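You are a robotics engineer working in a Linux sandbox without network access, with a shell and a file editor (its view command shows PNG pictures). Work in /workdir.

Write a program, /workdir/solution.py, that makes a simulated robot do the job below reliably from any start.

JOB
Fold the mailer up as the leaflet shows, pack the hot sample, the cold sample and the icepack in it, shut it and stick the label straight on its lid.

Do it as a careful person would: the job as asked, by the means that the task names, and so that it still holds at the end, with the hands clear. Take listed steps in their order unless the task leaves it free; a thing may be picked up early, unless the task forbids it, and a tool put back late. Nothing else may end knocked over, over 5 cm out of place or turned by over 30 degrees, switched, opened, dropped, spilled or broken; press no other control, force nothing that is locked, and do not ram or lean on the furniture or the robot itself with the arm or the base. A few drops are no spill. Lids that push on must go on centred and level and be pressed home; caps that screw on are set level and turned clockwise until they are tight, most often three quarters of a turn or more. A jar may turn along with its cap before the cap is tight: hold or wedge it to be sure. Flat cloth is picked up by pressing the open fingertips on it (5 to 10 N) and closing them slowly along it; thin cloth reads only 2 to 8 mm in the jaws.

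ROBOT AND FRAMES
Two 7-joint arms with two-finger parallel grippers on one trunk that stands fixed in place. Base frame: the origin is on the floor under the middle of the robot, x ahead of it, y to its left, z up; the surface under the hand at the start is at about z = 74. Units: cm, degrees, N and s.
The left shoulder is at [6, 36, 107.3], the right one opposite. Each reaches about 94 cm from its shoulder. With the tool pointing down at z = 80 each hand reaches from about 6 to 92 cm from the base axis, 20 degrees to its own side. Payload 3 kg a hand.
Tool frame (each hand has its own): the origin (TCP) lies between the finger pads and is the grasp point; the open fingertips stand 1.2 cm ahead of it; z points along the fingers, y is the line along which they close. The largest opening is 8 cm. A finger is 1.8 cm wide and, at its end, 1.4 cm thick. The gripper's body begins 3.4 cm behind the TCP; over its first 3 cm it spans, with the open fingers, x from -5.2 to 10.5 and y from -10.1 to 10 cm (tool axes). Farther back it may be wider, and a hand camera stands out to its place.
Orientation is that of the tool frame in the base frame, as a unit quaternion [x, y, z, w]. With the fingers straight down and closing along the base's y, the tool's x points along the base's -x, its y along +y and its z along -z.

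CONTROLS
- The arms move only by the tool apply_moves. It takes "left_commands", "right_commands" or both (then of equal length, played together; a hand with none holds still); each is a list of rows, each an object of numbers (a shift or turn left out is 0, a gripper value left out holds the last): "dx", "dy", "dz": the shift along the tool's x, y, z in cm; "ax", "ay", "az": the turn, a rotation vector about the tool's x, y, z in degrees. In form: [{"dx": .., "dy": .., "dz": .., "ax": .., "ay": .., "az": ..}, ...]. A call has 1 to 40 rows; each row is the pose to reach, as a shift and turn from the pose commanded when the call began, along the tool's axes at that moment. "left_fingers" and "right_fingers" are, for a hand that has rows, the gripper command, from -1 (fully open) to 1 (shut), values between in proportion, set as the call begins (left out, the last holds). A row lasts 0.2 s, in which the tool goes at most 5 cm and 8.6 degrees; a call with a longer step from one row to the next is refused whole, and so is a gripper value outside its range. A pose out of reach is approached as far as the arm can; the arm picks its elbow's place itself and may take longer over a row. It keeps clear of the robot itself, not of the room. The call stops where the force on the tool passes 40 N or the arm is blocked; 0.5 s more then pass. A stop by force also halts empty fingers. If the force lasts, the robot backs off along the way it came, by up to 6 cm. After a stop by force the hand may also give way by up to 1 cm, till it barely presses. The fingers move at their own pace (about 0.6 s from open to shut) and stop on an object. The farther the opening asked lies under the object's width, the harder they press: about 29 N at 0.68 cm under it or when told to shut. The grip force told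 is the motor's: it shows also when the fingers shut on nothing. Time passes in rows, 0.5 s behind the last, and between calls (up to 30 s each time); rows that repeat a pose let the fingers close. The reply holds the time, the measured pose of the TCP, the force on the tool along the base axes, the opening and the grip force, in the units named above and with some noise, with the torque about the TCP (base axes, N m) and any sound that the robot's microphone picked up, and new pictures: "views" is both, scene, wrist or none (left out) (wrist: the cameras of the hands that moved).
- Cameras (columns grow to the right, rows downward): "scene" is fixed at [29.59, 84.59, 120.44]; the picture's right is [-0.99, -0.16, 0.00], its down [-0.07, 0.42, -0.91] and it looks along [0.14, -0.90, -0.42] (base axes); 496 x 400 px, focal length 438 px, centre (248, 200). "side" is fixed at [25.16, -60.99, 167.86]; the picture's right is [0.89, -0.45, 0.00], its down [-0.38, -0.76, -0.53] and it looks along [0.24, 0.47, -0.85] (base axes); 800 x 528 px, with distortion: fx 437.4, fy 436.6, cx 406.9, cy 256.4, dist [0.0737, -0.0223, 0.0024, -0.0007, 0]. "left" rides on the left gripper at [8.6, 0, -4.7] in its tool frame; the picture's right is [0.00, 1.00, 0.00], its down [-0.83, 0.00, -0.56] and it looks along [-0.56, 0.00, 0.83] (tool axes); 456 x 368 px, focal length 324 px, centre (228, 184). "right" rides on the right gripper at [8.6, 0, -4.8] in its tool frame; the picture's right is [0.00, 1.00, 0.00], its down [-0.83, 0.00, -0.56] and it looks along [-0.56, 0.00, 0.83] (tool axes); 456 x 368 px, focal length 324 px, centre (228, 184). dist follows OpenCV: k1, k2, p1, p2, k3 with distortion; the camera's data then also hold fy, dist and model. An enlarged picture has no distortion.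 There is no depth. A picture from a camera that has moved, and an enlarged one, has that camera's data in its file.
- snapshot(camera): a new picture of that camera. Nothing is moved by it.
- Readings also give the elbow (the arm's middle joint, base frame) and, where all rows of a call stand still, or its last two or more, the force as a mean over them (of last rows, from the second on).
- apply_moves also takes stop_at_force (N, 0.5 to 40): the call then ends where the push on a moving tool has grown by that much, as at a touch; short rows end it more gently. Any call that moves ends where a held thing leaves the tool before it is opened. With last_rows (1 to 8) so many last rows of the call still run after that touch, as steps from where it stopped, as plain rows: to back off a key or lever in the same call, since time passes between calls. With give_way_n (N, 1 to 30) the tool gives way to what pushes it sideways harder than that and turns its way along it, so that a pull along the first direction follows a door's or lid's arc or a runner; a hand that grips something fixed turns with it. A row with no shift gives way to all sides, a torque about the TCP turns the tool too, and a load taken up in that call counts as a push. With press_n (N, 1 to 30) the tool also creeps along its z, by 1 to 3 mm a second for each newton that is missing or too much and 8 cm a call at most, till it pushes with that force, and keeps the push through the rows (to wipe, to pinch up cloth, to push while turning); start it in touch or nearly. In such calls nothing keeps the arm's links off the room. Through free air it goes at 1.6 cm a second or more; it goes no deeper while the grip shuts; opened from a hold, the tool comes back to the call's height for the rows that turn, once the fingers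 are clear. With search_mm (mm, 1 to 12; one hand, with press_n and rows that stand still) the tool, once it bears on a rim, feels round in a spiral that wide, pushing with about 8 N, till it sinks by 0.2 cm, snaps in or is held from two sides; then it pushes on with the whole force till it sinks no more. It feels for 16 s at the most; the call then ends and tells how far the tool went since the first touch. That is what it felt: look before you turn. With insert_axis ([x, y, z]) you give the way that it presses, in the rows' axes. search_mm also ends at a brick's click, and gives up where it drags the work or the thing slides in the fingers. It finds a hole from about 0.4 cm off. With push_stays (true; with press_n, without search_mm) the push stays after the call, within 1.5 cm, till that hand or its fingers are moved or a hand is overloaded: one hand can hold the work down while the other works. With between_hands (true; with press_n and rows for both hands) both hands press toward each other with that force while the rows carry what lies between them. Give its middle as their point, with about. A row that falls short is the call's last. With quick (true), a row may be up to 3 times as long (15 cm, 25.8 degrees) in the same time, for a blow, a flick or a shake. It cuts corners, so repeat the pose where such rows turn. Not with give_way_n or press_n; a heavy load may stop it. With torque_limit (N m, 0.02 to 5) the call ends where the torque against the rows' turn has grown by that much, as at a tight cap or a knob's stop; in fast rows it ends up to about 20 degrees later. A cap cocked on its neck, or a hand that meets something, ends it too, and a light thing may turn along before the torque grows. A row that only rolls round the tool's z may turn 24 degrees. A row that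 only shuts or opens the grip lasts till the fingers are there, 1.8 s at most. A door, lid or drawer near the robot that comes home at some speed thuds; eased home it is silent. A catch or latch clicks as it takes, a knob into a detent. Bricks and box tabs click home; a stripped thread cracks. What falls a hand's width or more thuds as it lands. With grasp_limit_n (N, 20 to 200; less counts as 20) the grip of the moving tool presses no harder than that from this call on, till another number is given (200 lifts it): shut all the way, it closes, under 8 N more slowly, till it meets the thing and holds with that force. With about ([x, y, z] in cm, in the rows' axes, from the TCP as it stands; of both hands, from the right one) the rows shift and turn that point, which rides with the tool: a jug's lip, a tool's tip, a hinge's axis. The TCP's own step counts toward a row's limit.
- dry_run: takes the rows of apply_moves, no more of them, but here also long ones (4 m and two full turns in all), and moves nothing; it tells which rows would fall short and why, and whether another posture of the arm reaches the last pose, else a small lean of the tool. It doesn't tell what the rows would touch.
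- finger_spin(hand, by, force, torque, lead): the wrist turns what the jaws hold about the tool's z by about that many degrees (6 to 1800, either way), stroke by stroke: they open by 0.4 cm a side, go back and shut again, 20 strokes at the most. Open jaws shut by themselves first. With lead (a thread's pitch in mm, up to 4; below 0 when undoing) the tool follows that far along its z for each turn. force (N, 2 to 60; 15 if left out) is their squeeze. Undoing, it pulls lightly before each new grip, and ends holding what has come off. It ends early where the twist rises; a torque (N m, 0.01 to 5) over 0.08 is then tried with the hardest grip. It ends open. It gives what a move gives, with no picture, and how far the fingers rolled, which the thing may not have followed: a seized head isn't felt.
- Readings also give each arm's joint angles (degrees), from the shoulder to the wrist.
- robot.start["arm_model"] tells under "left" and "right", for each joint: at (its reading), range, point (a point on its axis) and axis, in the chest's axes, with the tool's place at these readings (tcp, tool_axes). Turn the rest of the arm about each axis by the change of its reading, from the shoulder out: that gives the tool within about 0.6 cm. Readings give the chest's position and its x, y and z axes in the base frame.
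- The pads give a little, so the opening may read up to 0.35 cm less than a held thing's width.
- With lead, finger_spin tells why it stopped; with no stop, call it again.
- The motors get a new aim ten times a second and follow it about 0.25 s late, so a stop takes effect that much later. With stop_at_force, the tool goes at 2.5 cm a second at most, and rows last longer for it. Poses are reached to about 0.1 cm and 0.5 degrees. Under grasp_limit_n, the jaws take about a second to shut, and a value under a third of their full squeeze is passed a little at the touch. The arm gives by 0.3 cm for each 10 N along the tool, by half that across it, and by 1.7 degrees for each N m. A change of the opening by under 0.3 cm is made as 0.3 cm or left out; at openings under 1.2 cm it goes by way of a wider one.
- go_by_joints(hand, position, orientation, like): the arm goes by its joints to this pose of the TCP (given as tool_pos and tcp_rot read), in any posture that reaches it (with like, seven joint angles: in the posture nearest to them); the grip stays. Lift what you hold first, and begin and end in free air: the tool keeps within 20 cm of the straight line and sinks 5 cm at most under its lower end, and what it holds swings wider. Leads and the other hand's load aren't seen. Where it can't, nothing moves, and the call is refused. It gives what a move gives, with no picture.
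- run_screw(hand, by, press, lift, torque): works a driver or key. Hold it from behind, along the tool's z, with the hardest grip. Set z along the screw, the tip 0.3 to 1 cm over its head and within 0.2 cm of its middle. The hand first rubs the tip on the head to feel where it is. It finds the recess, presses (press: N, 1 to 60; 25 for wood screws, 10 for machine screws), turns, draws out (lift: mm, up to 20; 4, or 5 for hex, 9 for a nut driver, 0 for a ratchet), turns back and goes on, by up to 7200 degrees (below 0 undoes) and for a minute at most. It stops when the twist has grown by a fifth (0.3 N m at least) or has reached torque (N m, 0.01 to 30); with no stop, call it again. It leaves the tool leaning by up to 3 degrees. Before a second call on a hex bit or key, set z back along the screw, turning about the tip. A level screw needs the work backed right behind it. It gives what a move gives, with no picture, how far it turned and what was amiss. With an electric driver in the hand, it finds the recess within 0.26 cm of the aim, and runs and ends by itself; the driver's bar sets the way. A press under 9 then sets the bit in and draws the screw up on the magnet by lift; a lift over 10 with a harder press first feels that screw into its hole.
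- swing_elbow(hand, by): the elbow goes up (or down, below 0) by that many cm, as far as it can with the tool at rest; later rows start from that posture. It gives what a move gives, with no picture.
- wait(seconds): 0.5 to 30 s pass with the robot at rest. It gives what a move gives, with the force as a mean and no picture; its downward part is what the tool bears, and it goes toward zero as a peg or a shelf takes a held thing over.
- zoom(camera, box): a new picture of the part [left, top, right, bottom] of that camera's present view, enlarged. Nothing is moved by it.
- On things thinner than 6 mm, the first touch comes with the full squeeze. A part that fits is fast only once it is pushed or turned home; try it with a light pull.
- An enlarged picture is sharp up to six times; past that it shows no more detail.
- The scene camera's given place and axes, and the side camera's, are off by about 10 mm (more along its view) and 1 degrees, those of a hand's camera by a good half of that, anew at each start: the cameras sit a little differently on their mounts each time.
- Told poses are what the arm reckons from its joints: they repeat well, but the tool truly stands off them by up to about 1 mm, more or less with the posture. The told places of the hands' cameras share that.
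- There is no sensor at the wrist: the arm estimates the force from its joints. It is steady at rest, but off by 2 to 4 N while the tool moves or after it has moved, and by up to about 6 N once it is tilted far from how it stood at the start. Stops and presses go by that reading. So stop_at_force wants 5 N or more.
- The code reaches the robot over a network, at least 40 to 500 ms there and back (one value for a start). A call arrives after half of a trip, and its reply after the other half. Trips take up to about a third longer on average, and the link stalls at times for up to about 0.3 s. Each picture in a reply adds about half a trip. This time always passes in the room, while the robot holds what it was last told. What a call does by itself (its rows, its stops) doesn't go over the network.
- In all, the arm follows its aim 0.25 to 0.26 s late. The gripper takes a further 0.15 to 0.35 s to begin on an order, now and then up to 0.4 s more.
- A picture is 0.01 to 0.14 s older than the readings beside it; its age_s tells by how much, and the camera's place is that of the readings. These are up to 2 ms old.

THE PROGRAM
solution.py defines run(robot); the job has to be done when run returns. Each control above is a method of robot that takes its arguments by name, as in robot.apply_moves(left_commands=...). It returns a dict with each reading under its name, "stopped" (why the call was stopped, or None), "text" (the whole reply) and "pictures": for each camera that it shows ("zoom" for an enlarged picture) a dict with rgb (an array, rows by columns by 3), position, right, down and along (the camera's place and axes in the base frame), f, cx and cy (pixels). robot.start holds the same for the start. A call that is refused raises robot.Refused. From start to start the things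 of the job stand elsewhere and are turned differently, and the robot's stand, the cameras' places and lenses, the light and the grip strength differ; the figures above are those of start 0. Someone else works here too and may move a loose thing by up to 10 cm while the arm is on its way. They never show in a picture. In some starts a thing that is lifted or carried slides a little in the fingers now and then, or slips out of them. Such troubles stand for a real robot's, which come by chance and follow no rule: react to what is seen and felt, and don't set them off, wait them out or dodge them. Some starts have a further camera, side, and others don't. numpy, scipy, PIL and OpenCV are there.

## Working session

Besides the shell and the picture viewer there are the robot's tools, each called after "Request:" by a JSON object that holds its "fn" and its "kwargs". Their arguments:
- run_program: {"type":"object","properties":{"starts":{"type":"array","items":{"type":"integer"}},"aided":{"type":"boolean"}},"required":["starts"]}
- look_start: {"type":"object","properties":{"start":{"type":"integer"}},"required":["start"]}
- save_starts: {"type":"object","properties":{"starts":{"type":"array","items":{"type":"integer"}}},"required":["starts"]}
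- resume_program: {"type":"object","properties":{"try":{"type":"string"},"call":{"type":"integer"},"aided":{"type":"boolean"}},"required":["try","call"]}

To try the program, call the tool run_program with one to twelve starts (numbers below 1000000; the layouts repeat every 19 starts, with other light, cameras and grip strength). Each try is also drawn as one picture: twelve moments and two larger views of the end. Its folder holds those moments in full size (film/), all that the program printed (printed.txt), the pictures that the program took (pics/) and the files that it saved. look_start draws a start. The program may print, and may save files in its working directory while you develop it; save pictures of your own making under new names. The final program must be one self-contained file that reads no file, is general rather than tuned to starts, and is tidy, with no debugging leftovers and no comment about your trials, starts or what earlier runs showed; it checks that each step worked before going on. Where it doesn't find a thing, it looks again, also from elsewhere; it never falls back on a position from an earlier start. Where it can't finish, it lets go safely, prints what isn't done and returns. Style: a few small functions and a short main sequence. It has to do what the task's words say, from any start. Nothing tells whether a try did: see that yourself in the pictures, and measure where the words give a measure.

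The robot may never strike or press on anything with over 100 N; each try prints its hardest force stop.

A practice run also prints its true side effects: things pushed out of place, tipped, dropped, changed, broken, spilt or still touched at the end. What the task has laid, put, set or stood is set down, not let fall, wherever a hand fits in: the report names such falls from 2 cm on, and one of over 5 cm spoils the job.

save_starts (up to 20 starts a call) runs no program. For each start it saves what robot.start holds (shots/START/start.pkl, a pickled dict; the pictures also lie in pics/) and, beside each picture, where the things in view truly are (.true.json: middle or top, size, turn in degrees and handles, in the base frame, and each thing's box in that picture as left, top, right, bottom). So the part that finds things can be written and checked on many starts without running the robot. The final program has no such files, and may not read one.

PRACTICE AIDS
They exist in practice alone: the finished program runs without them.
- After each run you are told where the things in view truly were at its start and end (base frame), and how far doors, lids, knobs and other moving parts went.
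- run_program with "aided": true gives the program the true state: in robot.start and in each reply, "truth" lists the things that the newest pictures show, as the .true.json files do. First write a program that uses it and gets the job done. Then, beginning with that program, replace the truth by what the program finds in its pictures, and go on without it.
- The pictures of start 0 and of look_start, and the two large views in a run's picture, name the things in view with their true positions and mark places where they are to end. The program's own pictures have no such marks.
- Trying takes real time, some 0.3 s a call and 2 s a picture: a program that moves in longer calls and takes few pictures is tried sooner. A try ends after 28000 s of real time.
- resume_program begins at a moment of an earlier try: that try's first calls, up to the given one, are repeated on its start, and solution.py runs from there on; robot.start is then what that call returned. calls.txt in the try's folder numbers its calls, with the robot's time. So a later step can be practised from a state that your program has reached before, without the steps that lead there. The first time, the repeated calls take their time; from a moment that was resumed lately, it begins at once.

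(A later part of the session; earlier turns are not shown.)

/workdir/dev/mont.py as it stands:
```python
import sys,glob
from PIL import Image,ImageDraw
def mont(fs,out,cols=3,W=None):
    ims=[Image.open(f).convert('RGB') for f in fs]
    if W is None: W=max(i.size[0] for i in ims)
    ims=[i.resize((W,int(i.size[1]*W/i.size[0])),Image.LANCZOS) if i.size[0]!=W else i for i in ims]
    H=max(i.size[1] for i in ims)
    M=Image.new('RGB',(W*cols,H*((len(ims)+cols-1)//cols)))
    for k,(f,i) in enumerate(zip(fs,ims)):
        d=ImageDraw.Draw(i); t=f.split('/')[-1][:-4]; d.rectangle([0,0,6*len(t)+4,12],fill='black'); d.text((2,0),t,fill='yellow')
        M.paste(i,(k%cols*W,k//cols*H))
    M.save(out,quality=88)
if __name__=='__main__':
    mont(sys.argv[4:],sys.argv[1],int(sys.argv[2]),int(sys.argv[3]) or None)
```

```bash
cd /workdir; for s in 0 4 1 16 12; do echo "== $s"; grep -n -m14 -E "shove|STEP|fit|FAILED|MISSED" runs/096_start$s/log.txt | cut -c1-330 | sed -E 's/ q\[[^]]*\] e-?[0-9]+//g'; done
```

```text
== 0
4:   fit [ 39.74  -4.23 -27.32] 0.93 err[-0.06 -0.03 -0.32]
5:STEP 0 find the mailer call=7 t=7.0 box[0.1 0.  0.1] 0.3 tilt0  (np.float64(23.5), np.float64(39.7), np.float64(-4.2))
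6:  10 t=14.6 shove:552 square_up:570 L* F[0, 0, 1] o0.0 R* F[0, 0, 1] o0.0  box[0.1 0.  0.1] 0.3 tilt0 
7:  11 t=16.3 shove:553 square_up:570 L* F[0, 0, 0] o0.0 R* F[2, -1, 0] o0.0  box[0.1 0.  0.1] 0.3 tilt0 
8:  14 t=19.1 shove:555 square_up:570 L* F[0, 0, 1] o0.0 R* F[1, 0, -1] o0.0  box[0.1 0.  0.1] 0.3 tilt0 
9:  15 t=23.7 shove:556 square_up:570 L* F[-2, 1, 0] o0.0 R* F[0, -1, 3] o0.0  box[-5.   2.9  0.2] 25.3 tilt0 !!['stopped in row 19 (right hand): the force on the tool passed its limit at 40 N (the readings are from after the stop); the commanded pose is now 
10:FAILED fold up the front and back walls Trouble('stopped in row 19 (right hand): the force on the tool passed its limit at 40 N (the readings are from after the stop); the commanded pose is now the measured one') 
11:STEP 1 fold up the front and back walls call=15 t=23.7 box[-5.   2.8  0.2] 25.3 tilt0  (np.float64(23.5), np.float64(39.7), np.float64(-4.2))
== 4
4:   fit [41.    8.2  28.77] 0.93 err[-0.   -0.1  -0.23]
5:STEP 0 find the mailer call=7 t=8.6 box[0.  0.1 0.1] 0.2 tilt0  (np.float64(23.5), np.float64(41.0), np.float64(8.2))
6:  10 t=16.2 shove:552 square_up:570 L* F[-1, 0, 0] o0.0 R* F[1, 1, 0] o0.0  box[0.  0.1 0.1] 0.2 tilt0 
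7:  11 t=17.9 shove:553 square_up:570 L* F[0, 0, -1] o0.0 R* F[2, 0, 0] o0.0  box[0.  0.1 0.1] 0.2 tilt0 
8:  14 t=20.9 shove:555 square_up:570 L* F[0, 0, 0] o1.01 R* F[2, 0, 0] o0.0  box[0.  0.1 0.1] 0.2 tilt0 !!['stopped in row 4 (left hand): the force on the tool passed its limit at 40 N (the readings are from after the stop); the commanded pose is now the measu
9:FAILED fold up the front and back walls Trouble('stopped in row 4 (left hand): the force on the tool passed its limit at 40 N (the readings are from after the stop); the commanded pose is now the measured one') 
10:STEP 1 fold up the front and back walls call=14 t=20.9 box[0.  0.1 0.1] 0.2 tilt0  (np.float64(23.5), np.float64(41.0), np.float64(8.2))
== 1
4:   fit [ 55.33   0.75 -54.44] 0.8 err[ 0.13 -0.05 -0.44]
5:STEP 0 find the mailer call=7 t=5.4 box[-0.1  0.   0.1] 0.4 tilt0  (np.float64(33.5), np.float64(55.3), np.float64(0.8))
6:  10 t=11.0 shove:552 square_up:570 L* F[0, -1, -1] o0.0 R* F[2, -1, 0] o0.0  box[-0.1  0.   0.1] 0.4 tilt0 
7:  11 t=12.4 shove:553 square_up:570 L* F[1, 0, 1] o0.0 R* F[2, -1, -1] o0.0  box[-0.1  0.   0.1] 0.4 tilt0 
8:  14 t=14.1 shove:555 square_up:570 L* F[0, -1, 3] o0.0 R* F[1, 0, 0] o0.0  box[-0.1  0.   0.1] 0.4 tilt0 
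9:  15 t=20.3 shove:556 square_up:570 L* F[-3, 1, 5] o0.0 R* F[2, 0, 0] o0.0  box[-12.9  -6.7   0.2] 53.4 tilt0 
10:  16 t=21.5 shove:557 square_up:570 L* F[-1, -1, -1] o0.0 R* F[1, 0, 0] o0.0  box[-12.9  -6.7   0.2] 53.4 tilt0 
13:   fit [42.49 -5.99 -1.16] 0.79 err[ 0.09 -0.09 -0.16]
19:MISSED fold up the front and back walls the fingers did not get hold of the card
24:   fit [42.78 -5.89 -1.56] 0.79 err[ 0.08 -0.09 -0.56]
30:MISSED fold up the front and back walls the fingers did not get hold of the card
35:   fit [43.36 -5.81 -2.26] 0.8 err[ 0.06 -0.11 -0.26]
36:  44 t=74.8 shove:552 square_up:570 L* F[-2, -1, 1] o0.0 R* F[0, 0, -1] o0.0  box[-0.1  0.1  0.2] 0.3 tilt0 
37:  45 t=76.0 shove:553 square_up:570 L* F[0, -1, 1] o0.0 R* F[2, -1, -1] o0.0  box[-0.1  0.1  0.2] 0.3 tilt0 
== 16
4:   fit [38.47 -7.35  1.61] 0.97 err[-0.03 -0.05 -0.39]
5:STEP 0 find the mailer call=7 t=5.8 box[0.  0.1 0.1] 0.4 tilt0  (np.float64(23.5), np.float64(38.5), np.float64(-7.4))
6:  10 t=11.1 shove:552 square_up:570 L* F[1, 2, 1] o0.0 R* F[-2, 0, 1] o0.0  box[0.  0.1 0.1] 0.4 tilt0 
7:  11 t=12.5 shove:553 square_up:570 L* F[1, -1, -1] o0.0 R* F[1, 0, -1] o0.0  box[0.  0.1 0.1] 0.4 tilt0 
8:  14 t=14.5 shove:555 square_up:570 L* F[-1, 0, 2] o0.0 R* F[0, 1, 0] o0.0  box[0.  0.1 0.1] 0.4 tilt0 
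9:  15 t=18.2 shove:556 square_up:570 L* F[-1, 0, 0] o0.0 R* F[0, 1, 0] o0.0  box[-5.5  6.7  0.2] -2.6 tilt0 
10:  16 t=19.6 shove:557 square_up:570 L* F[-1, 2, 1] o0.0 R* F[-2, 0, 0] o0.0  box[-5.5  6.7  0.2] -2.6 tilt0 
13:   fit [32.94 -0.71 -0.55] 0.8 err[-0.06 -0.01  0.45]
23:STEP 1 fold up the front and back walls call=30 t=55.9 box[0.1 0.3 0.3] -0.4 tilt1 B=60 F=88 (np.float64(23.5), np.float64(32.9), np.float64(-0.7))
33:STEP 2 fold in the right ears call=41 t=82.9 box[0.1 0.3 0.2] 0.0 tilt0 B=64 F=89 Rfe=76 (np.float64(23.5), np.float64(42.0), np.float64(0.0))
51:STEP 3 fold in the left ears call=60 t=123.9 box[0.2 0.1 0.1] -1.0 tilt0 B=62 F=89 Lfe=79 Rbe=72 Rfe=76 (np.float64(23.5), np.float64(42.0), np.float64(0.0))
76:STEP 4 roll in the left side call=86 t=169.7 box[-0.2  0.1 -0. ] 2.0 tilt89 B=90 F=86 Lbe=90 Lfe=90 Liw=95 Low=90 Lwt=84 Rbe=72 Rfe=76 (np.float64(23.5), np.float64(31.6), np.float64(4.0))
106:STEP 5 roll in the right side call=117 t=222.3 box[ 0.   0.2 -0. ] 2.0 tilt87 B=89 F=90 Lfe=90 Low=90 Lwt=85 Rfe=90 Riw=96 Row=90 Rwt=83 (np.float64(23.5), np.float64(31.6), np.float64(4.0))
110:STEP 6 stand the box up call=122 t=231.6 box[0.  0.4 0.3] 0.0 tilt2 B=89 F=90 Low=90 Lwt=85 Rfe=90 Riw=96 Row=90 Rwt=83 (np.float64(23.5), np.float64(46.0), np.float64(0.0))
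== 12
4:   fit [ 52.4  -15.97   7.1 ] 0.62 err[0.   0.13 0.1 ]
5:STEP 0 find the mailer call=7 t=5.8 box[-0.  -0.1  0.1] -0.1 tilt0  (np.float64(33.5), np.float64(52.4), np.float64(-16.0))
6:  10 t=12.0 shove:552 square_up:570 L* F[0, -2, -1] o0.0 R* F[-2, 0, 0] o0.0  box[-0.  -0.1  0.1] -0.1 tilt0 
7:  11 t=13.2 shove:553 square_up:570 L* F[-1, -1, 1] o0.0 R* F[-2, 1, 0] o0.0  box[-0.  -0.1  0.1] -0.1 tilt0 
8:  14 t=15.3 shove:555 square_up:570 L* F[0, -1, 1] o0.0 R* F[-2, -1, -1] o0.0  box[-0.  -0.1  0.1] -0.1 tilt0 
9:  15 t=19.0 shove:556 square_up:570 L* F[-2, 0, -1] o0.0 R* F[-1, 0, -2] o0.0  box[-9.5  9.6  0.2] -7.1 tilt0 
10:  16 t=20.2 shove:557 square_up:570 L* F[0, -2, 0] o0.0 R* F[-2, 0, -2] o0.0  box[-9.5  9.6  0.2] -7.1 tilt0 
13:   fit [42.83 -6.23  0.33] 0.8 err[-0.07  0.17  0.33]
24:STEP 1 fold up the front and back walls call=31 t=57.4 box[0.3 0.4 0.1] 0.7 tilt0 B=62 F=89 (np.float64(33.5), np.float64(42.8), np.float64(-6.2))
34:STEP 2 fold in the right ears call=42 t=82.9 box[0.5 0.4 0.2] 1.0 tilt0 B=63 F=88 Rfe=79 (np.float64(33.5), np.float64(42.0), np.float64(-5.5))
52:STEP 3 fold in the left ears call=61 t=123.5 box[0.3 0.3 0.1] -1.0 tilt0 B=62 F=89 Lfe=81 Rbe=72 Rfe=78 (np.float64(33.5), np.float64(42.0), np.float64(-5.5))
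78:STEP 4 roll in the left side call=88 t=170.6 box[-0.3  0.3 -0. ] 2.0 tilt89 B=89 F=88 Lbe=90 Lfe=90 Liw=97 Low=90 Lwt=82 Rbe=72 Rfe=78 (np.float64(33.5), np.float64(35.0), np.float64(-3.5))
107:STEP 5 roll in the right side call=118 t=223.9 box[-0.2  0.2 -0. ] 2.0 tilt88 B=89 F=89 Lfe=90 Low=90 Lwt=82 Rfe=90 Riw=96 Row=90 Rwt=83 (np.float64(33.5), np.float64(35.0), np.float64(-3.5))
111:STEP 6 stand the box up call=123 t=233.1 box[0.  0.4 0.5] -1.0 tilt2 B=89 F=91 Lfe=90 Low=90 Lwt=83 Rfe=90 Riw=96 Rwt=83 (np.float64(33.5), np.float64(46.0), np.float64(-3.5))
```

```bash
cd /workdir; sed -n 8,9p runs/096_start4/log.txt; echo; sed -n 8,10p runs/096_start0/log.txt; echo; sed -n 14,45p runs/096_start1/log.txt | cut -c1-420; ls runs/096_start4 runs/096_start4/pics; cat runs/096_start4/calls.txt | tail -8 | cut -c1-300; cat runs/096_start4/printed.txt
```

```text
  14 t=20.9 shove:555 square_up:570 L* F[0, 0, 0] o1.01 q[0, 23, 7, 151, -23, 7, 94] e35 R* F[2, 0, 0] o0.0 q[38, 46, -2, 100, 3, 34, -11] e-19  box[0.  0.1 0.1] 0.2 tilt0 !!['stopped in row 4 (left hand): the force on the tool passed its limit at 40 N (the readings are from after the stop); the commanded pose is now the measured one']
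FAILED fold up the front and back walls Trouble('stopped in row 4 (left hand): the force on the tool passed its limit at 40 N (the readings are from after the stop); the commanded pose is now the measured one') 

  14 t=19.1 shove:555 square_up:570 L* F[0, 0, 1] o0.0 q[30, 42, 3, 109, -4, 30, 100] e22 R* F[1, 0, -1] o0.0 q[26, 23, -4, 150, 14, 7, -77] e-28  box[0.1 0.  0.1] 0.3 tilt0 
  15 t=23.7 shove:556 square_up:570 L* F[-2, 1, 0] o0.0 q[26, 28, 2, 139, -3, 13, 95] e26 R* F[0, -1, 3] o0.0 q[35, 27, -6, 141, 12, 12, -68] e-24  box[-5.   2.9  0.2] 25.3 tilt0 !!['stopped in row 19 (right hand): the force on the tool passed its limit at 40 N (the readings are from after the stop); the commanded pose is now the measured one']
FAILED fold up the front and back walls Trouble('stopped in row 19 (right hand): the force on the tool passed its limit at 40 N (the readings are from after the stop); the commanded pose is now the measured one') 

  20 t=29.4 pinch_front_wall:586 raise_walls:605 L* F[-1, -1, 2] o8.02 q[69, 22, -21, 145, -64, 5, 22] e19 R* F[1, -3, -1] o0.0 q[12, 46, 6, 100, 36, 32, -103] e-29  box[-0.1  0.1  0.2] 0.2 tilt0 
  23 t=31.8 pinch_front_wall:589 raise_walls:605 L F[-1, 0, 2] o8.02 R* F[1, 0, 8] o0.0 q[12, 47, 6, 100, 36, 31, -103] e-29  box[0.  0.1 0.2] 0.2 tilt0 
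  24 t=33.2 pinch_front_wall:590 raise_walls:605 L* F[-1, 0, 2] o8.02 q[72, 30, -25, 142, -68, 1, 28] e16 R F[1, 1, 8] o0.0  box[ 0.  -0.   0.2] 0.2 tilt0 
  25 t=38.2 pinch_front_wall:591 raise_walls:605 L* F[-2, 0, 2] o8.02 q[101, 26, -43, 143, -101, 21, 71] e16 R F[5, -2, 8] o0.0 B=2 lid=3 tuck=3 box[0.4 0.1 2.1] 0.2 tilt8 
  26 t=40.4 pinch:211 pinch_front_wall:593 L* F[-1, -1, 3] o0.72 q[102, 26, -43, 143, -102, 22, 72] e16 R F[4, -2, 8] o0.0 B=8 F=15 lid=5 tuck=2 box[0.5 0.1 2.7] 0.2 tilt15 
MISSED fold up the front and back walls the fingers did not get hold of the card
  27 t=42.8 withdraw:234 L* F[-2, 0, 3] o2.2 q[106, 3, -46, 152, -90, 35, 51] e28 R F[4, -3, 8] o0.0  box[0.2 0.2 0.2] 0.2 tilt0 
  28 t=46.2 withdraw:234 L F[-2, 0, 3] o2.2 R* F[2, -3, -2] o1.48 q[12, 32, 4, 106, 31, 40, -97] e-31  box[0.2 0.2 0.2] 0.2 tilt0 
  29 t=48.4 slanted_views:475 locate_blank:496 L* F[-1, 0, 0] o8.02 q[103, -34, -66, 131, -34, 70, -30] e49 R* F[1, -1, -1] o8.02 q[15, -21, -1, 142, -2, 60, -69] e-37  box[0.2 0.2 0.2] 0.2 tilt0 
   find mailer [42.85 -5.99 -2.16] 0.96 err[ 0.15 -0.19 -1.16]
   fit [42.78 -5.89 -1.56] 0.79 err[ 0.08 -0.09 -0.56]
  32 t=51.7 pinch_front_wall:586 raise_walls:605 L* F[-1, 0, 2] o8.02 q[164, -44, -119, 143, -97, 46, 32] e36 R* F[1, -4, 0] o0.0 q[12, 46, 6, 100, 34, 32, -102] e-29  box[-0.1  0.1  0.2] 0.6 tilt0 
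  35 t=54.0 pinch_front_wall:589 raise_walls:605 L F[-1, 0, 2] o8.02 R* F[-2, -5, 9] o0.0 q[11, 47, 7, 100, 34, 31, -102] e-29  box[-0.1  0.1  0.2] 0.6 tilt0 
  36 t=55.4 pinch_front_wall:590 raise_walls:605 L* F[-2, 1, 3] o8.02 q[164, -52, -121, 140, -104, 51, 33] e37 R F[-2, -5, 9] o0.0  box[-0.1  0.1  0.2] 0.6 tilt0 
  37 t=60.2 pinch_front_wall:591 raise_walls:605 L* F[-8, 2, 4] o8.02 q[161, -55, -109, 149, -123, 79, 48] e37 R F[5, -3, 6] o0.0 B=4 lid=4 box[0.2 0.1 1.7] -0.4 tilt9 
  38 t=62.2 pinch:211 pinch_front_wall:593 L* F[0, 0, 3] o0.72 q[162, -54, -110, 149, -123, 80, 48] e37 R F[4, -3, 7] o0.0 B=8 F=15 lid=5 box[0.8 0.2 2.5] -0.4 tilt14 
MISSED fold up the front and back walls the fingers did not get hold of the card
  39 t=64.7 withdraw:234 L* F[-4, -1, 1] o2.24 q[151, -51, -91, 154, -110, 80, 42] e41 R F[4, -4, 7] o0.0 F=2 box[0.5 0.2 0.2] -0.4 tilt0 
  40 t=68.1 withdraw:234 L F[-4, 1, 2] o2.24 R* F[1, -3, -1] o1.48 q[11, 32, 5, 105, 30, 40, -96] e-31 F=2 box[0.5 0.2 0.2] -0.4 tilt0 
  41 t=70.2 slanted_views:475 locate_blank:496 L* F[0, 0, 1] o7.98 q[121, -67, -69, 128, -60, 93, -12] e56 R* F[2, 0, 0] o7.98 q[14, -20, 0, 141, -2, 60, -70] e-37  box[0.5 0.2 0.2] -0.4 tilt0 
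   find mailer [43.14 -5.89 -1.56] 0.96 err[-0.16 -0.19  0.44]
   fit [43.36 -5.81 -2.26] 0.8 err[ 0.06 -0.11 -0.26]
  44 t=74.8 shove:552 square_up:570 L* F[-2, -1, 1] o0.0 q[140, -64, -100, 114, -70, 71, 54] e48 R* F[0, 0, -1] o0.0 q[11, 12, 6, 133, -2, 36, 74] e-32  box[-0.1  0.1  0.2] 0.3 tilt0 
  45 t=76.0 shove:553 square_up:570 L* F[0, -1, 1] o0.0 q[147, -73, -114, 111, -81, 62, 57] e47 R* F[2, -1, -1] o0.0 q[13, 30, 3, 130, -5, 20, 76] e-30  box[-0.1  0.1  0.2] 0.3 tilt0 
  48 t=77.7 shove:555 square_up:570 L* F[-2, 0, 6] o0.0 q[147, -73, -114, 111, -82, 62, 57] e47 R* F[1, 0, 0] o0.0 q[13, 32, 3, 130, -5, 19, 76] e-30  box[-0.1  0.1  0.2] 0.3 tilt0 
  49 t=79.0 shove:556 square_up:570 L* F[-1, 0, 0] o0.0 q[148, -73, -114, 110, -81, 62, 57] e46 R* F[2, 0, 0] o0.0 q[12, 32, 3, 130, -5, 18, 75] e-30  box[-0.1 -0.1  0.2] -0.7 tilt0 !!['stopped in row 4 (left hand): the force on the tool passed its limit at 40 N (the readings are from after the stop); the commanded pose is now the measured one']
FAILED fold up the front and back walls Trouble('stopped in row 4 (left hand): the force on the tool passed its limit at 40 N (the readings are from after the stop); the commanded pose is now the measured one') 
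STEP 1 fold up the front and back walls call=49 t=79.0 box[-0.1 -0.1  0.2] -0.7 tilt0  (np.float64(33.5), np.float64(43.4), np.float64(-5.8))
  52 t=82.3 withdraw:234 L* F[-1, 1, 0] o1.48 q[142, -64, -102, 114, -70, 70, 54] e47 R F[2, -1, 0] o0.0  box[ 0.  -0.2  0.2] -0.7 tilt0 
  53 t=85.1 withdraw:234 L F[-1, 0, -1] o1.48 R* F[2, 0, -1] o1.48 q[11, 13, 5, 133, -2, 34, 72] e-32  box[ 0.  -0.1  0.2] -0.7 tilt0 
runs/096_start4:
calls.txt
film
film.png
log.txt
pics
printed.txt
solution.py
steps.pkl

runs/096_start4/pics:
000_left.json
000_left.png
000_right.json
000_right.png
000_scene.json
000_scene.png
000_side.json
000_side.png
001_side.json
001_side.png
003_left.json
003_left.png
004_right.json
004_right.png
007_left.json
007_left.png
008_right.json
008_right.png
009_scene.json
009_scene.png
010_side.json
010_side.png
014_left.json
014_left.png
015_right.json
015_right.png
017_scene.json
017_scene.png
018_side.json
018_side.png
11 17.9 s apply_moves
12 18.3 s snapshot
13 18.8 s snapshot
14 20.9 s apply_moves
15 21.3 s snapshot
16 21.8 s snapshot
17 25.1 s apply_moves
18 28.4 s apply_moves
FAILED fold up the front and back walls Trouble('stopped in row 4 (left hand): the force on the tool passed its limit at 40 N (the readings are from after the stop); the commanded pose is no
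```

```bash
cd /workdir; ls runs/096_start1/pics | tr '\n' ' '; python3 dev/mont.py /tmp/m.jpg 3 456 runs/096_start1/pics/03[0-4]_left.png runs/096_start1/pics/04[5-8]_left.png runs/096_start12/pics/03[0-4]_left.png
```

```text
000_left.json 000_left.png 000_right.json 000_right.png 000_scene.json 000_scene.png 000_side.json 000_side.png 001_side.json 001_side.png 003_left.json 003_left.png 004_right.json 004_right.png 007_left.json 007_left.png 008_right.json 008_right.png 009_scene.json 009_scene.png 010_side.json 010_side.png 014_left.json 014_left.png 015_right.json 015_right.png 022_left.json 022_left.png 023_right.json 023_right.png 025_left.json 025_left.png 026_right.json 026_right.png 032_left.json 032_left.png 037_left.json 037_left.png 038_right.json 038_right.png 041_left.json 041_left.png 042_right.json 042_right.png 047_left.json 047_left.png 052_left.json 052_left.png 053_right.json 053_right.png 057_left.json 057_left.png 058_right.json 058_right.png 061_scene.json 061_scene.png 062_side.json 062_side.png 
```

View /tmp/m.jpg

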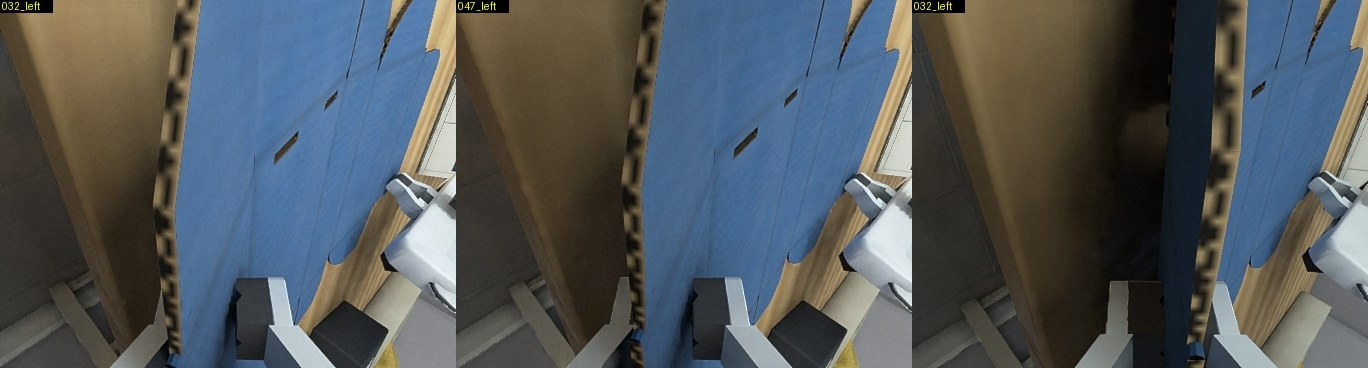

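```bash
cd /workdir; for s in 16 12; do grep -E "pinch_front_wall" runs/096_start$s/log.txt | cut -c1-300; done; cat runs/096_start1/pics/032_left.json | head -40
```

```text
  20 t=27.3 pinch_front_wall:586 raise_walls:605 L* F[0, 0, 2] o7.98 q[44, 14, 8, 156, -92, 15, 53] e24 R* F[0, 0, -2] o0.0 q[30, 38, -3, 115, 56, 27, -112] e-23  box[0.1 0.  0.2] -0.4 tilt0 
  23 t=29.9 pinch_front_wall:589 raise_walls:605 L F[0, 0, 2] o7.98 R* F[-5, -3, 11] o0.0 q[30, 39, -3, 114, 57, 26, -113] e-23  box[0.1 0.  0.2] -0.4 tilt0 
  24 t=31.4 pinch_front_wall:590 raise_walls:605 L* F[0, 0, 2] o7.98 q[44, 21, 8, 152, -102, 16, 62] e22 R F[-6, -3, 11] o0.0  box[0.1 0.  0.2] -0.4 tilt0 
  25 t=36.2 pinch_front_wall:591 raise_walls:605 L* F[-3, 3, 2] o8.0 q[54, 10, 14, 159, -101, 43, 74] e24 R F[0, -2, 8] o0.0 B=3 lid=4 box[0.4 0.2 1.9] -0.4 tilt9 
  26 t=38.3 pinch:211 pinch_front_wall:593 L* F[6, -1, 3] o0.28 q[54, 11, 14, 159, -101, 44, 74] e24 R F[-3, 0, 10] o0.0 B=7 F=30 lid=5 box[0.4 0.1 2.3] -0.4 tilt13 
  20 t=28.2 pinch_front_wall:586 raise_walls:605 L* F[-1, -1, 0] o8.0 q[75, 23, -26, 146, -55, 4, 17] e18 R* F[-1, 0, 1] o0.0 q[12, 47, 6, 99, 34, 33, -103] e-29  box[ 0.1 -0.2  0.2] -0.3 tilt0 
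  23 t=30.9 pinch_front_wall:589 raise_walls:605 L F[0, -1, 0] o8.0 R* F[-6, -1, 9] o0.0 q[12, 48, 6, 98, 34, 33, -103] e-29  box[ 0.1 -0.2  0.2] -0.3 tilt0 
  24 t=32.3 pinch_front_wall:590 raise_walls:605 L* F[0, -1, -1] o8.0 q[78, 31, -29, 143, -57, -1, 21] e15 R F[-4, -1, 9] o0.0  box[ 0.1 -0.2  0.2] -0.3 tilt0 
  25 t=37.4 pinch_front_wall:591 raise_walls:605 L* F[0, -1, -2] o8.0 q[132, 56, -70, 148, -58, -10, 47] e10 R F[0, 0, 7] o0.0 B=2 lid=3 tuck=2 box[0.5 0.1 2. ] -1.3 tilt8 
  26 t=39.7 pinch:211 pinch_front_wall:593 L* F[6, -2, -2] o0.27 q[132, 57, -70, 148, -57, -10, 47] e10 R F[-3, 0, 8] o0.0 B=6 F=32 lid=4 box[0.4 0.2 2.2] -1.3 tilt12 
{"position": [31.29, 9.84, 83.32], "right": [0.7121, -0.0118, 0.702], "down": [-0.4099, -0.8187, 0.402], "along": [0.5701, -0.5741, -0.5878], "f": 324.3, "cx": 228.0, "cy": 184.0, "age_s": 0.027}
```

```bash
cd /workdir; cat dev/mock.py; cat dev/mockall.sh; sed -n 5,8p runs/096_start4/log.txt | cut -c1-260
```

```text
"""Kinematic dry run of sol.py with drawn pictures."""
import sys,json,glob,os; sys.path.insert(0,'/workdir/dev')
from kin import ARM,Rot
import numpy as np,cv2,pickle
import sol as S
from sol import Frame,lying,rectangle,BLANK,TABLE,UP
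np.set_printoptions(precision=1,suppress=True,linewidth=200)
def follow(a,q,p,R):
    q=np.array(q,float); p0,R0,_,_=a.fk(q); rv=Rot.from_matrix(R@R0.T).as_rotvec()
    n=int(max(np.linalg.norm(p-p0)/2.5,np.degrees(np.linalg.norm(rv))/4))+1
    for i in range(1,n+1):
        pt=p0+(p-p0)*i/n; Rt=Rot.from_rotvec(rv*i/n).as_matrix()@R0
        for k in range(5):
            pp,RR,P,A=a.fk(q); e=np.r_[(pt-pp)/100,Rot.from_matrix(Rt@RR.T).as_rotvec()]
            if np.linalg.norm(e)<3e-4: break
            J=np.vstack([np.cross(A,pp-P).T/100,A.T]); W=np.ones(7)
            for _ in range(2):
                JW=J*W; d=np.degrees(W*(JW.T@np.linalg.solve(JW@JW.T+(1e-4 if W.all() else 3e-3)*np.eye(6),e))); d*=min(1,6/(abs(d).max()+1e-9))
                hit=(q+d>a.lim[:,1])|(q+d<a.lim[:,0])
                if not hit.any(): break
                W[hit]=0
            q=np.clip(q+d,a.lim[:,0],a.lim[:,1])
    return q
def boxpts(x0,x1,y0,y1,h0,h1):
    g=lambda a,b:np.linspace(a,b,max(2,int((b-a)/1.5)+1))
    return np.array([(x,y,1.2-h) for x in g(x0,x1) for y in g(y0,y1) for h in g(h0,h1) if x in(x0,x1) or y in(y0,y1) or h in (h0,h1)])
BODY=np.vstack([boxpts(-2.1,2.1,-10.2,10.2,4.6,7),boxpts(-3.1,3.1,-10.2,10.2,7,11.5),boxpts(-5.2,-2.7,-1.6,1.6,5.7,9.2),boxpts(7.4,11,-1.3,1.3,5.1,8.8),boxpts(-3.6,3.6,-3.6,3.6,11.5,24)])
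def hand(f,w): return f.origin+np.vstack([BODY,boxpts(-.9,.9,w/2,w/2+1.4,0,4.6),boxpts(-.9,.9,-w/2-1.4,-w/2,0,4.6)])@f.axes.T
def boxdist(P,f,half,z0,z1):
    L=f.local(P); d=np.c_[abs(L[:,:2])-half,np.maximum(z0-P[:,2],P[:,2]-z1)]
    return (np.linalg.norm(d.clip(0),axis=1)+d.max(1).clip(None,0)).min()
def segd(a,b,c,d):
    t=np.linspace(0,1,10)[:,None]; return np.linalg.norm((a+(b-a)*t)[:,None]-(c+(d-c)*t)[None],axis=2).min()
def stack():
    f=sys._getframe(2); o=[]
    while f: o.append((f.f_code.co_name,f.f_lineno,f.f_locals)); f=f.f_back
    return o
class Mock:
    class Refused(Exception): pass
    def __init__(s,k):
        th={}
        for f in glob.glob(f'/workdir/shots/{k}/pics/*.true.json'):
            for t in json.load(open(f))['things']: th[t['name']]=t
        st=pickle.load(open(f'/workdir/shots/{k}/start.pkl','rb')); L=lambda n,a=0,z=TABLE:lying(*th[n]['centre'][:2],th[n]['yaw']+a,z)
        if 'sample tray' not in th:
            th['sample tray']=dict(centre=[55,42],yaw=0)
        s.tray=L('sample tray')
        for n,d in (('hot sample',-7.5),('cold sample',0),('icepack',7.5)):
            th.setdefault(n,dict(centre=s.tray.at(0,d,0),yaw=s.tray.heading))
        s.blank=L('mailer',90); s.label=L('label',90,81.5); s.feeder=s.label.shifted(3.3); s.items={n:L(n) for n in('hot sample','cold sample','icepack')}
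        lim=min(s.blank.spread(BLANK)[:,0].min()+0.6,s.tray.spread(rectangle(-7.5,7.5,-12,12))[:,0].min()); s.edge=max(x for x in(23,28,33) if x<=lim or x==23)
        s.q={h:np.array(st[h+'_joint angles']) for h in('left','right')}; s.w={h:8.0 for h in s.q}; s.shut={h:False for h in s.q}
        s.cmd={h:Frame(st[h+'_tool_pos'],Rot.from_quat(st[h+'_tcp_rot']).as_matrix()) for h in s.q}; s.t=0; s.step=-1; s.worst={}; s.start=s.reply(); s.trace=[]; s.calls=0
    def reply(s,text=''):
        r=dict(time_s=s.t,stopped=None,text=text)
        for h,f in s.cmd.items():
            r.update({h+'_tool_pos':f.origin,h+'_tcp_rot':Rot.from_matrix(f.axes).as_quat(),h+'_opening':s.w[h],h+'_gripper_force':30*s.shut[h],h+'_joint angles':s.q[h],h+'_wrist_force':[0,0,0]})
        return r
    def low(s,key,val,where):
        if val<s.worst.get((s.step,key),(1e9,))[0]: s.worst[s.step,key]=(val,where)
    def check(s,hands,where):
        H={h:hand(s.cmd[h],s.w[h]) for h in s.q}; K={h:ARM[h].fk(s.q[h]) for h in s.q}
        for h in hands:
            a=ARM[h]; q=s.q[h]; mg=np.minimum(q-a.lim[:,0],a.lim[:,1]-q); c=h[0].upper()
            s.low('joint'+c,mg.min(),f'{where} q{mg.argmin()+1}'); s.low('reach'+c,-np.linalg.norm(K[h][0]-s.cmd[h].origin)-0.3*np.degrees(Rot.from_matrix(K[h][1].T@s.cmd[h].axes).magnitude()),where)
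            if s.step<13 or h=='left': s.low('feeder',min(boxdist(H[h],s.feeder,(5.9,6),74,81.5),boxdist(H[h],s.label,(5,3),81.3,81.6)),where)
            if not 8<=s.step<=10: s.low('tray',min([boxdist(H[h],s.tray,(7.5,12),74,74.9)]+[boxdist(H[h],f,(4.1,2.2),74,76.1) for f in s.items.values()]),where)
            P=np.vstack([H[h],K[h][2][5]+[5,0,0]]); P=P[(abs(P[:,1])<35)&(P[:,2]<101)]
            if len(P): s.low('leaflet',(s.edge+46+0.5*(P[:,2]-74)-P[:,0]).min(),where)
            if 8<=s.step<=10: s.low('box',boxdist(H[h],s.job.box,(6.1,10.5),74,80.6) if 'put_in' not in where else 9,where); s.low('lid',boxdist(H[h],s.job.box.shifted(8.2),(2,14.6),84,92),where)
            s.trace.append((s.step,h,s.cmd[h],s.w[h],s.job.box))
        s.low('elbow',K['right'][2][3][1]+50,where); s.low('elbowL',54-K['left'][2][3][1],where)
        if np.linalg.norm(s.cmd['left'].origin-s.cmd['right'].origin)<32: s.low('hands',np.linalg.norm(H['left'][::2,None]-H['right'][None,::2],axis=2).min(),where)
        A,B=K['left'][2],K['right'][2]; s.low('wrists',min(segd(A[i],A[j],B[k],B[l]) for i,j in((3,5),(5,6)) for k,l in((3,5),(5,6))),where)
    def where(s):
        st=[x for x in stack() if x[0] not in('send','move','go','both','grip','apply_moves','go_by_joints','regroup','pinch')]; return f'{st[0][0]}:{st[0][1]}',{x[0]:x[2] for x in stack()}
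    def apply_moves(s,**k):
        where,ctx=s.where(); hands=[h for h in s.q if h+'_commands' in k]; n=len(k[hands[0]+'_commands']); assert n<=40; base=dict(s.cmd); s.calls+=1
        for h in s.q:
            if h+'_fingers' in k:
                assert h in hands and -1<=k[h+'_fingers']<=1; s.w[h]=4*(1-k[h+'_fingers']); s.shut[h]=s.w[h]==0
                if s.shut[h]: s.w[h]=0.28 if 'pinch' in ctx else 0.96 if 'lock_flap' in ctx else 0.66 if 'crease_wings' in ctx else ctx['pack']['thing'].width if 'pack' in ctx else 0
                if s.shut[h] and 'pack' in ctx: del s.items[ctx['pack']['thing'].name]
        for i in range(n):
            for h in hands:
                r=k[h+'_commands'][i]; f=Frame(base[h].at(r['dx'],r['dy'],r['dz']),base[h].axes@S.rotation([r['ax'],r['ay'],r['az']],1)); d=s.cmd[h].apart(f); assert d[0]<5 and d[1]<8.6,d
                s.cmd[h]=f; s.q[h]=follow(ARM[h],s.q[h],f.origin,f.axes)
            s.check(hands,where)
        s.t+=0.2*n+0.8
        return s.reply('heard: click' if 'lock_flap' in ctx else '')
    def go_by_joints(s,hand,position,orientation,like):
        f=Frame(position,Rot.from_quat(orientation).as_matrix()); q=ARM[hand].ik(f.origin,f.axes,like,pref=np.array(like,float))[0]; s.t+=1.5+abs(q-s.q[hand]).max()/50; s.q[hand]=q; s.cmd[hand]=f; s.check([hand],s.where()[0]); s.calls+=1
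        return s.reply()
    def snapshot(s,camera):
        f=s.cmd[camera]; pic=dict(position=f.at(8.6,0,-4.7),right=f.v,down=f.axes@[-.829,0,-.559],along=f.axes@[-.559,0,.829],f=324,cx=228,cy=184,rgb=np.zeros((368,456,3),np.uint8)); v=S.View(pic,1,np.zeros(6)); cam=v.camera()
        im=np.zeros((368*3,456*3,3),np.uint8); im[:]=(192,162,121)
        def draw(P,col,hull=False):
            if not hull: P=np.vstack([np.linspace(a,b,40) for a,b in zip(P,np.roll(P,-1,0))])
            P=P[cam.local(P)[:,2]>1]
            if len(P)<3: return
            q=np.int32((v.project(P)+0.5)*3*16-8); cv2.fillPoly(im,[cv2.convexHull(q) if hull else q],col,shift=4)
        def solid(f,poly,z0,z1,col): P=f.spread(poly); draw(np.vstack([np.c_[P[:,:2],np.full(len(P),z)] for z in(z0,z1)]),col,True)
        draw(lying(0,0).spread(rectangle(0,s.edge,-70,70)),(90,90,92)); draw(lying(0,0).spread(rectangle(s.edge+47,s.edge+60,-21,21)),(220,220,220))
        solid(s.tray,rectangle(-7.5,7.5,-12,12),74,74.9,(210,212,212))
        for n,f in s.items.items():
            t={'h':S.HOT,'c':S.COLD,'i':S.ICEPACK}[n[0]]
            for p in t.patches: draw(f.spread(p)+(t.top-74)*UP,{'h':(200,60,60),'c':(60,100,200),'i':(60,170,170)}[n[0]])
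        B=(55,95,160)
        if s.step<=1: draw(s.blank.spread(BLANK)+0.28*UP,B)
        else:
            b=s.blank=s.blank if s.step>7 else s.job.box; solid(b,rectangle(-6.04,6.04,-10.44,10.44),74.14,80.5,B)
            if s.step<12: draw(np.array([b.at(*p) for p in((5.9,9.2,6.4),(7.6,14.6,11),(9.8,9.2,17.3),(9.8,-9.2,17.3),(7.6,-14.6,11),(5.9,-9.2,6.4))]),B)
        solid(s.feeder,rectangle(-5.9,5.9,-6,6),74,81.5,(60,65,78))
        if s.step==15: draw(S.label_place(s.blank).spread(rectangle(-5,5,-3,3)),(225,225,225))
        elif s.step<14 and not(s.step==13 and s.shut['right']): draw(s.label.spread(rectangle(-5,5,-3,3)),(225,225,225))
        pic['rgb']=cv2.resize(im,(456,368),interpolation=cv2.INTER_AREA); s.t+=0.5
        return dict(s.reply(),pictures={camera:pic})
LIM=dict(jointL=2,jointR=2,reachL=-0.3,reachR=-0.3,feeder=1.5,tray=0.8,leaflet=1.5,elbow=0,elbowL=0,hands=0.2,wrists=14.5,box=0.8,lid=1)
def play(k,verbose=False,last=99):
    m=Mock(k); job=m.job=S.Job(m); shove=S.shove; notes=[]
    def shoved(job,goal):
        route=job.room.route((job.box.x,job.box.y,job.box.heading),(goal.x+1.5,goal.y,0))
        g=[min(boxdist(lying(*p).spread(S.along(BLANK)[0])+0.1*UP,f,h,70,80) for f,h in((m.tray,(7.5,12)),(m.feeder,(5.9,6)))) for p in [(job.box.x,job.box.y,job.box.heading),*route]]
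        notes.append(f'shovegap {g[0]:.1f}>{min(g[1:]):.1f}'); shove(job,goal); m.blank=goal
    S.shove=shoved; times=[]
    for m.step,(name,step) in enumerate(S.STEPS[:last]):
        try: step(job)
        except S.Trouble as e: notes.append(f'FAIL {name} {e}'); break
        if m.step==6: m.blank=job.box
        times.append(round(m.t))
    S.shove=shove; st=[b for i,b in sorted({t[0]:t[4] for t in m.trace if t[0] in(1,2,3,4,7)}.items())]; st+=st[-1:]*(5-len(st))
    flap=np.array([boxdist(f.spread(S.along(o)[0])+0.1*UP,m.tray,(7.5,12),70,80) for f,o in zip(st,(BLANK,S.EARS_PLAN[1],S.EARS_PLAN[1],S.ROLLING_PLAN))])
    print(f'{k}: edge {m.edge}/{job.room.edge} {[(round(float(b.x)),round(float(b.y),1)) for b in st]} t={m.t:.0f} calls={m.calls} flapgap {flap}',*notes,'|','; '.join(f'{i} {key} {v:.1f} {w}' for (i,key),(v,w) in sorted(m.worst.items()) if v<LIM[key]),times if verbose else '',flush=True)
    return m
if __name__=='__main__':
    for k in map(int,sys.argv[1:]): play(k,len(sys.argv)==2)
export OMP_NUM_THREADS=1; cd /workdir; (python3 dev/mock.py 16 0 1 2 3 4 5 6 7 8 > /tmp/m1.txt 2>&1 &  python3 dev/mock.py 9 10 11 12 13 14 15 17 18 > /tmp/m2.txt 2>&1; wait); cat /tmp/m1.txt /tmp/m2.txt
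STEP 0 find the mailer call=7 t=8.6 box[0.  0.1 0.1] 0.2 tilt0  (np.float64(23.5), np.float64(41.0), np.float64(8.2))
  10 t=16.2 shove:552 square_up:570 L* F[-1, 0, 0] o0.0 q[-8, -4, 22, 155, 3, 29, 76] e34 R* F[1, 1, 0] o0.0 q[39, 31, -4, 102, 2, 47, -11] e-22  box[0.  0.1 0.1] 0.2 tilt0 
  11 t=17.9 shove:553 square_up:570 L* F[0, 0, -1] o0.0 q[-1, 21, 9, 151, -22, 8, 94] e35 R* F[2, 0, 0] o0.0 q[38, 45, -2, 100, 3, 35, -11] e-19  box[0.  0.1 0.1] 0.2 tilt0 
  14 t=20.9 shove:555 square_up:570 L* F[0, 0, 0] o1.01 q[0, 23, 7, 151, -23, 7, 94] e35 R* F[2, 0, 0] o0.0 q[38, 46, -2, 100, 3, 34, -11] e-19  box[0.  0.1 0.1] 0.2 tilt0 !!['stopped in row 4 (left hand): the force on the tool passed its limit at 40 N (the re
```

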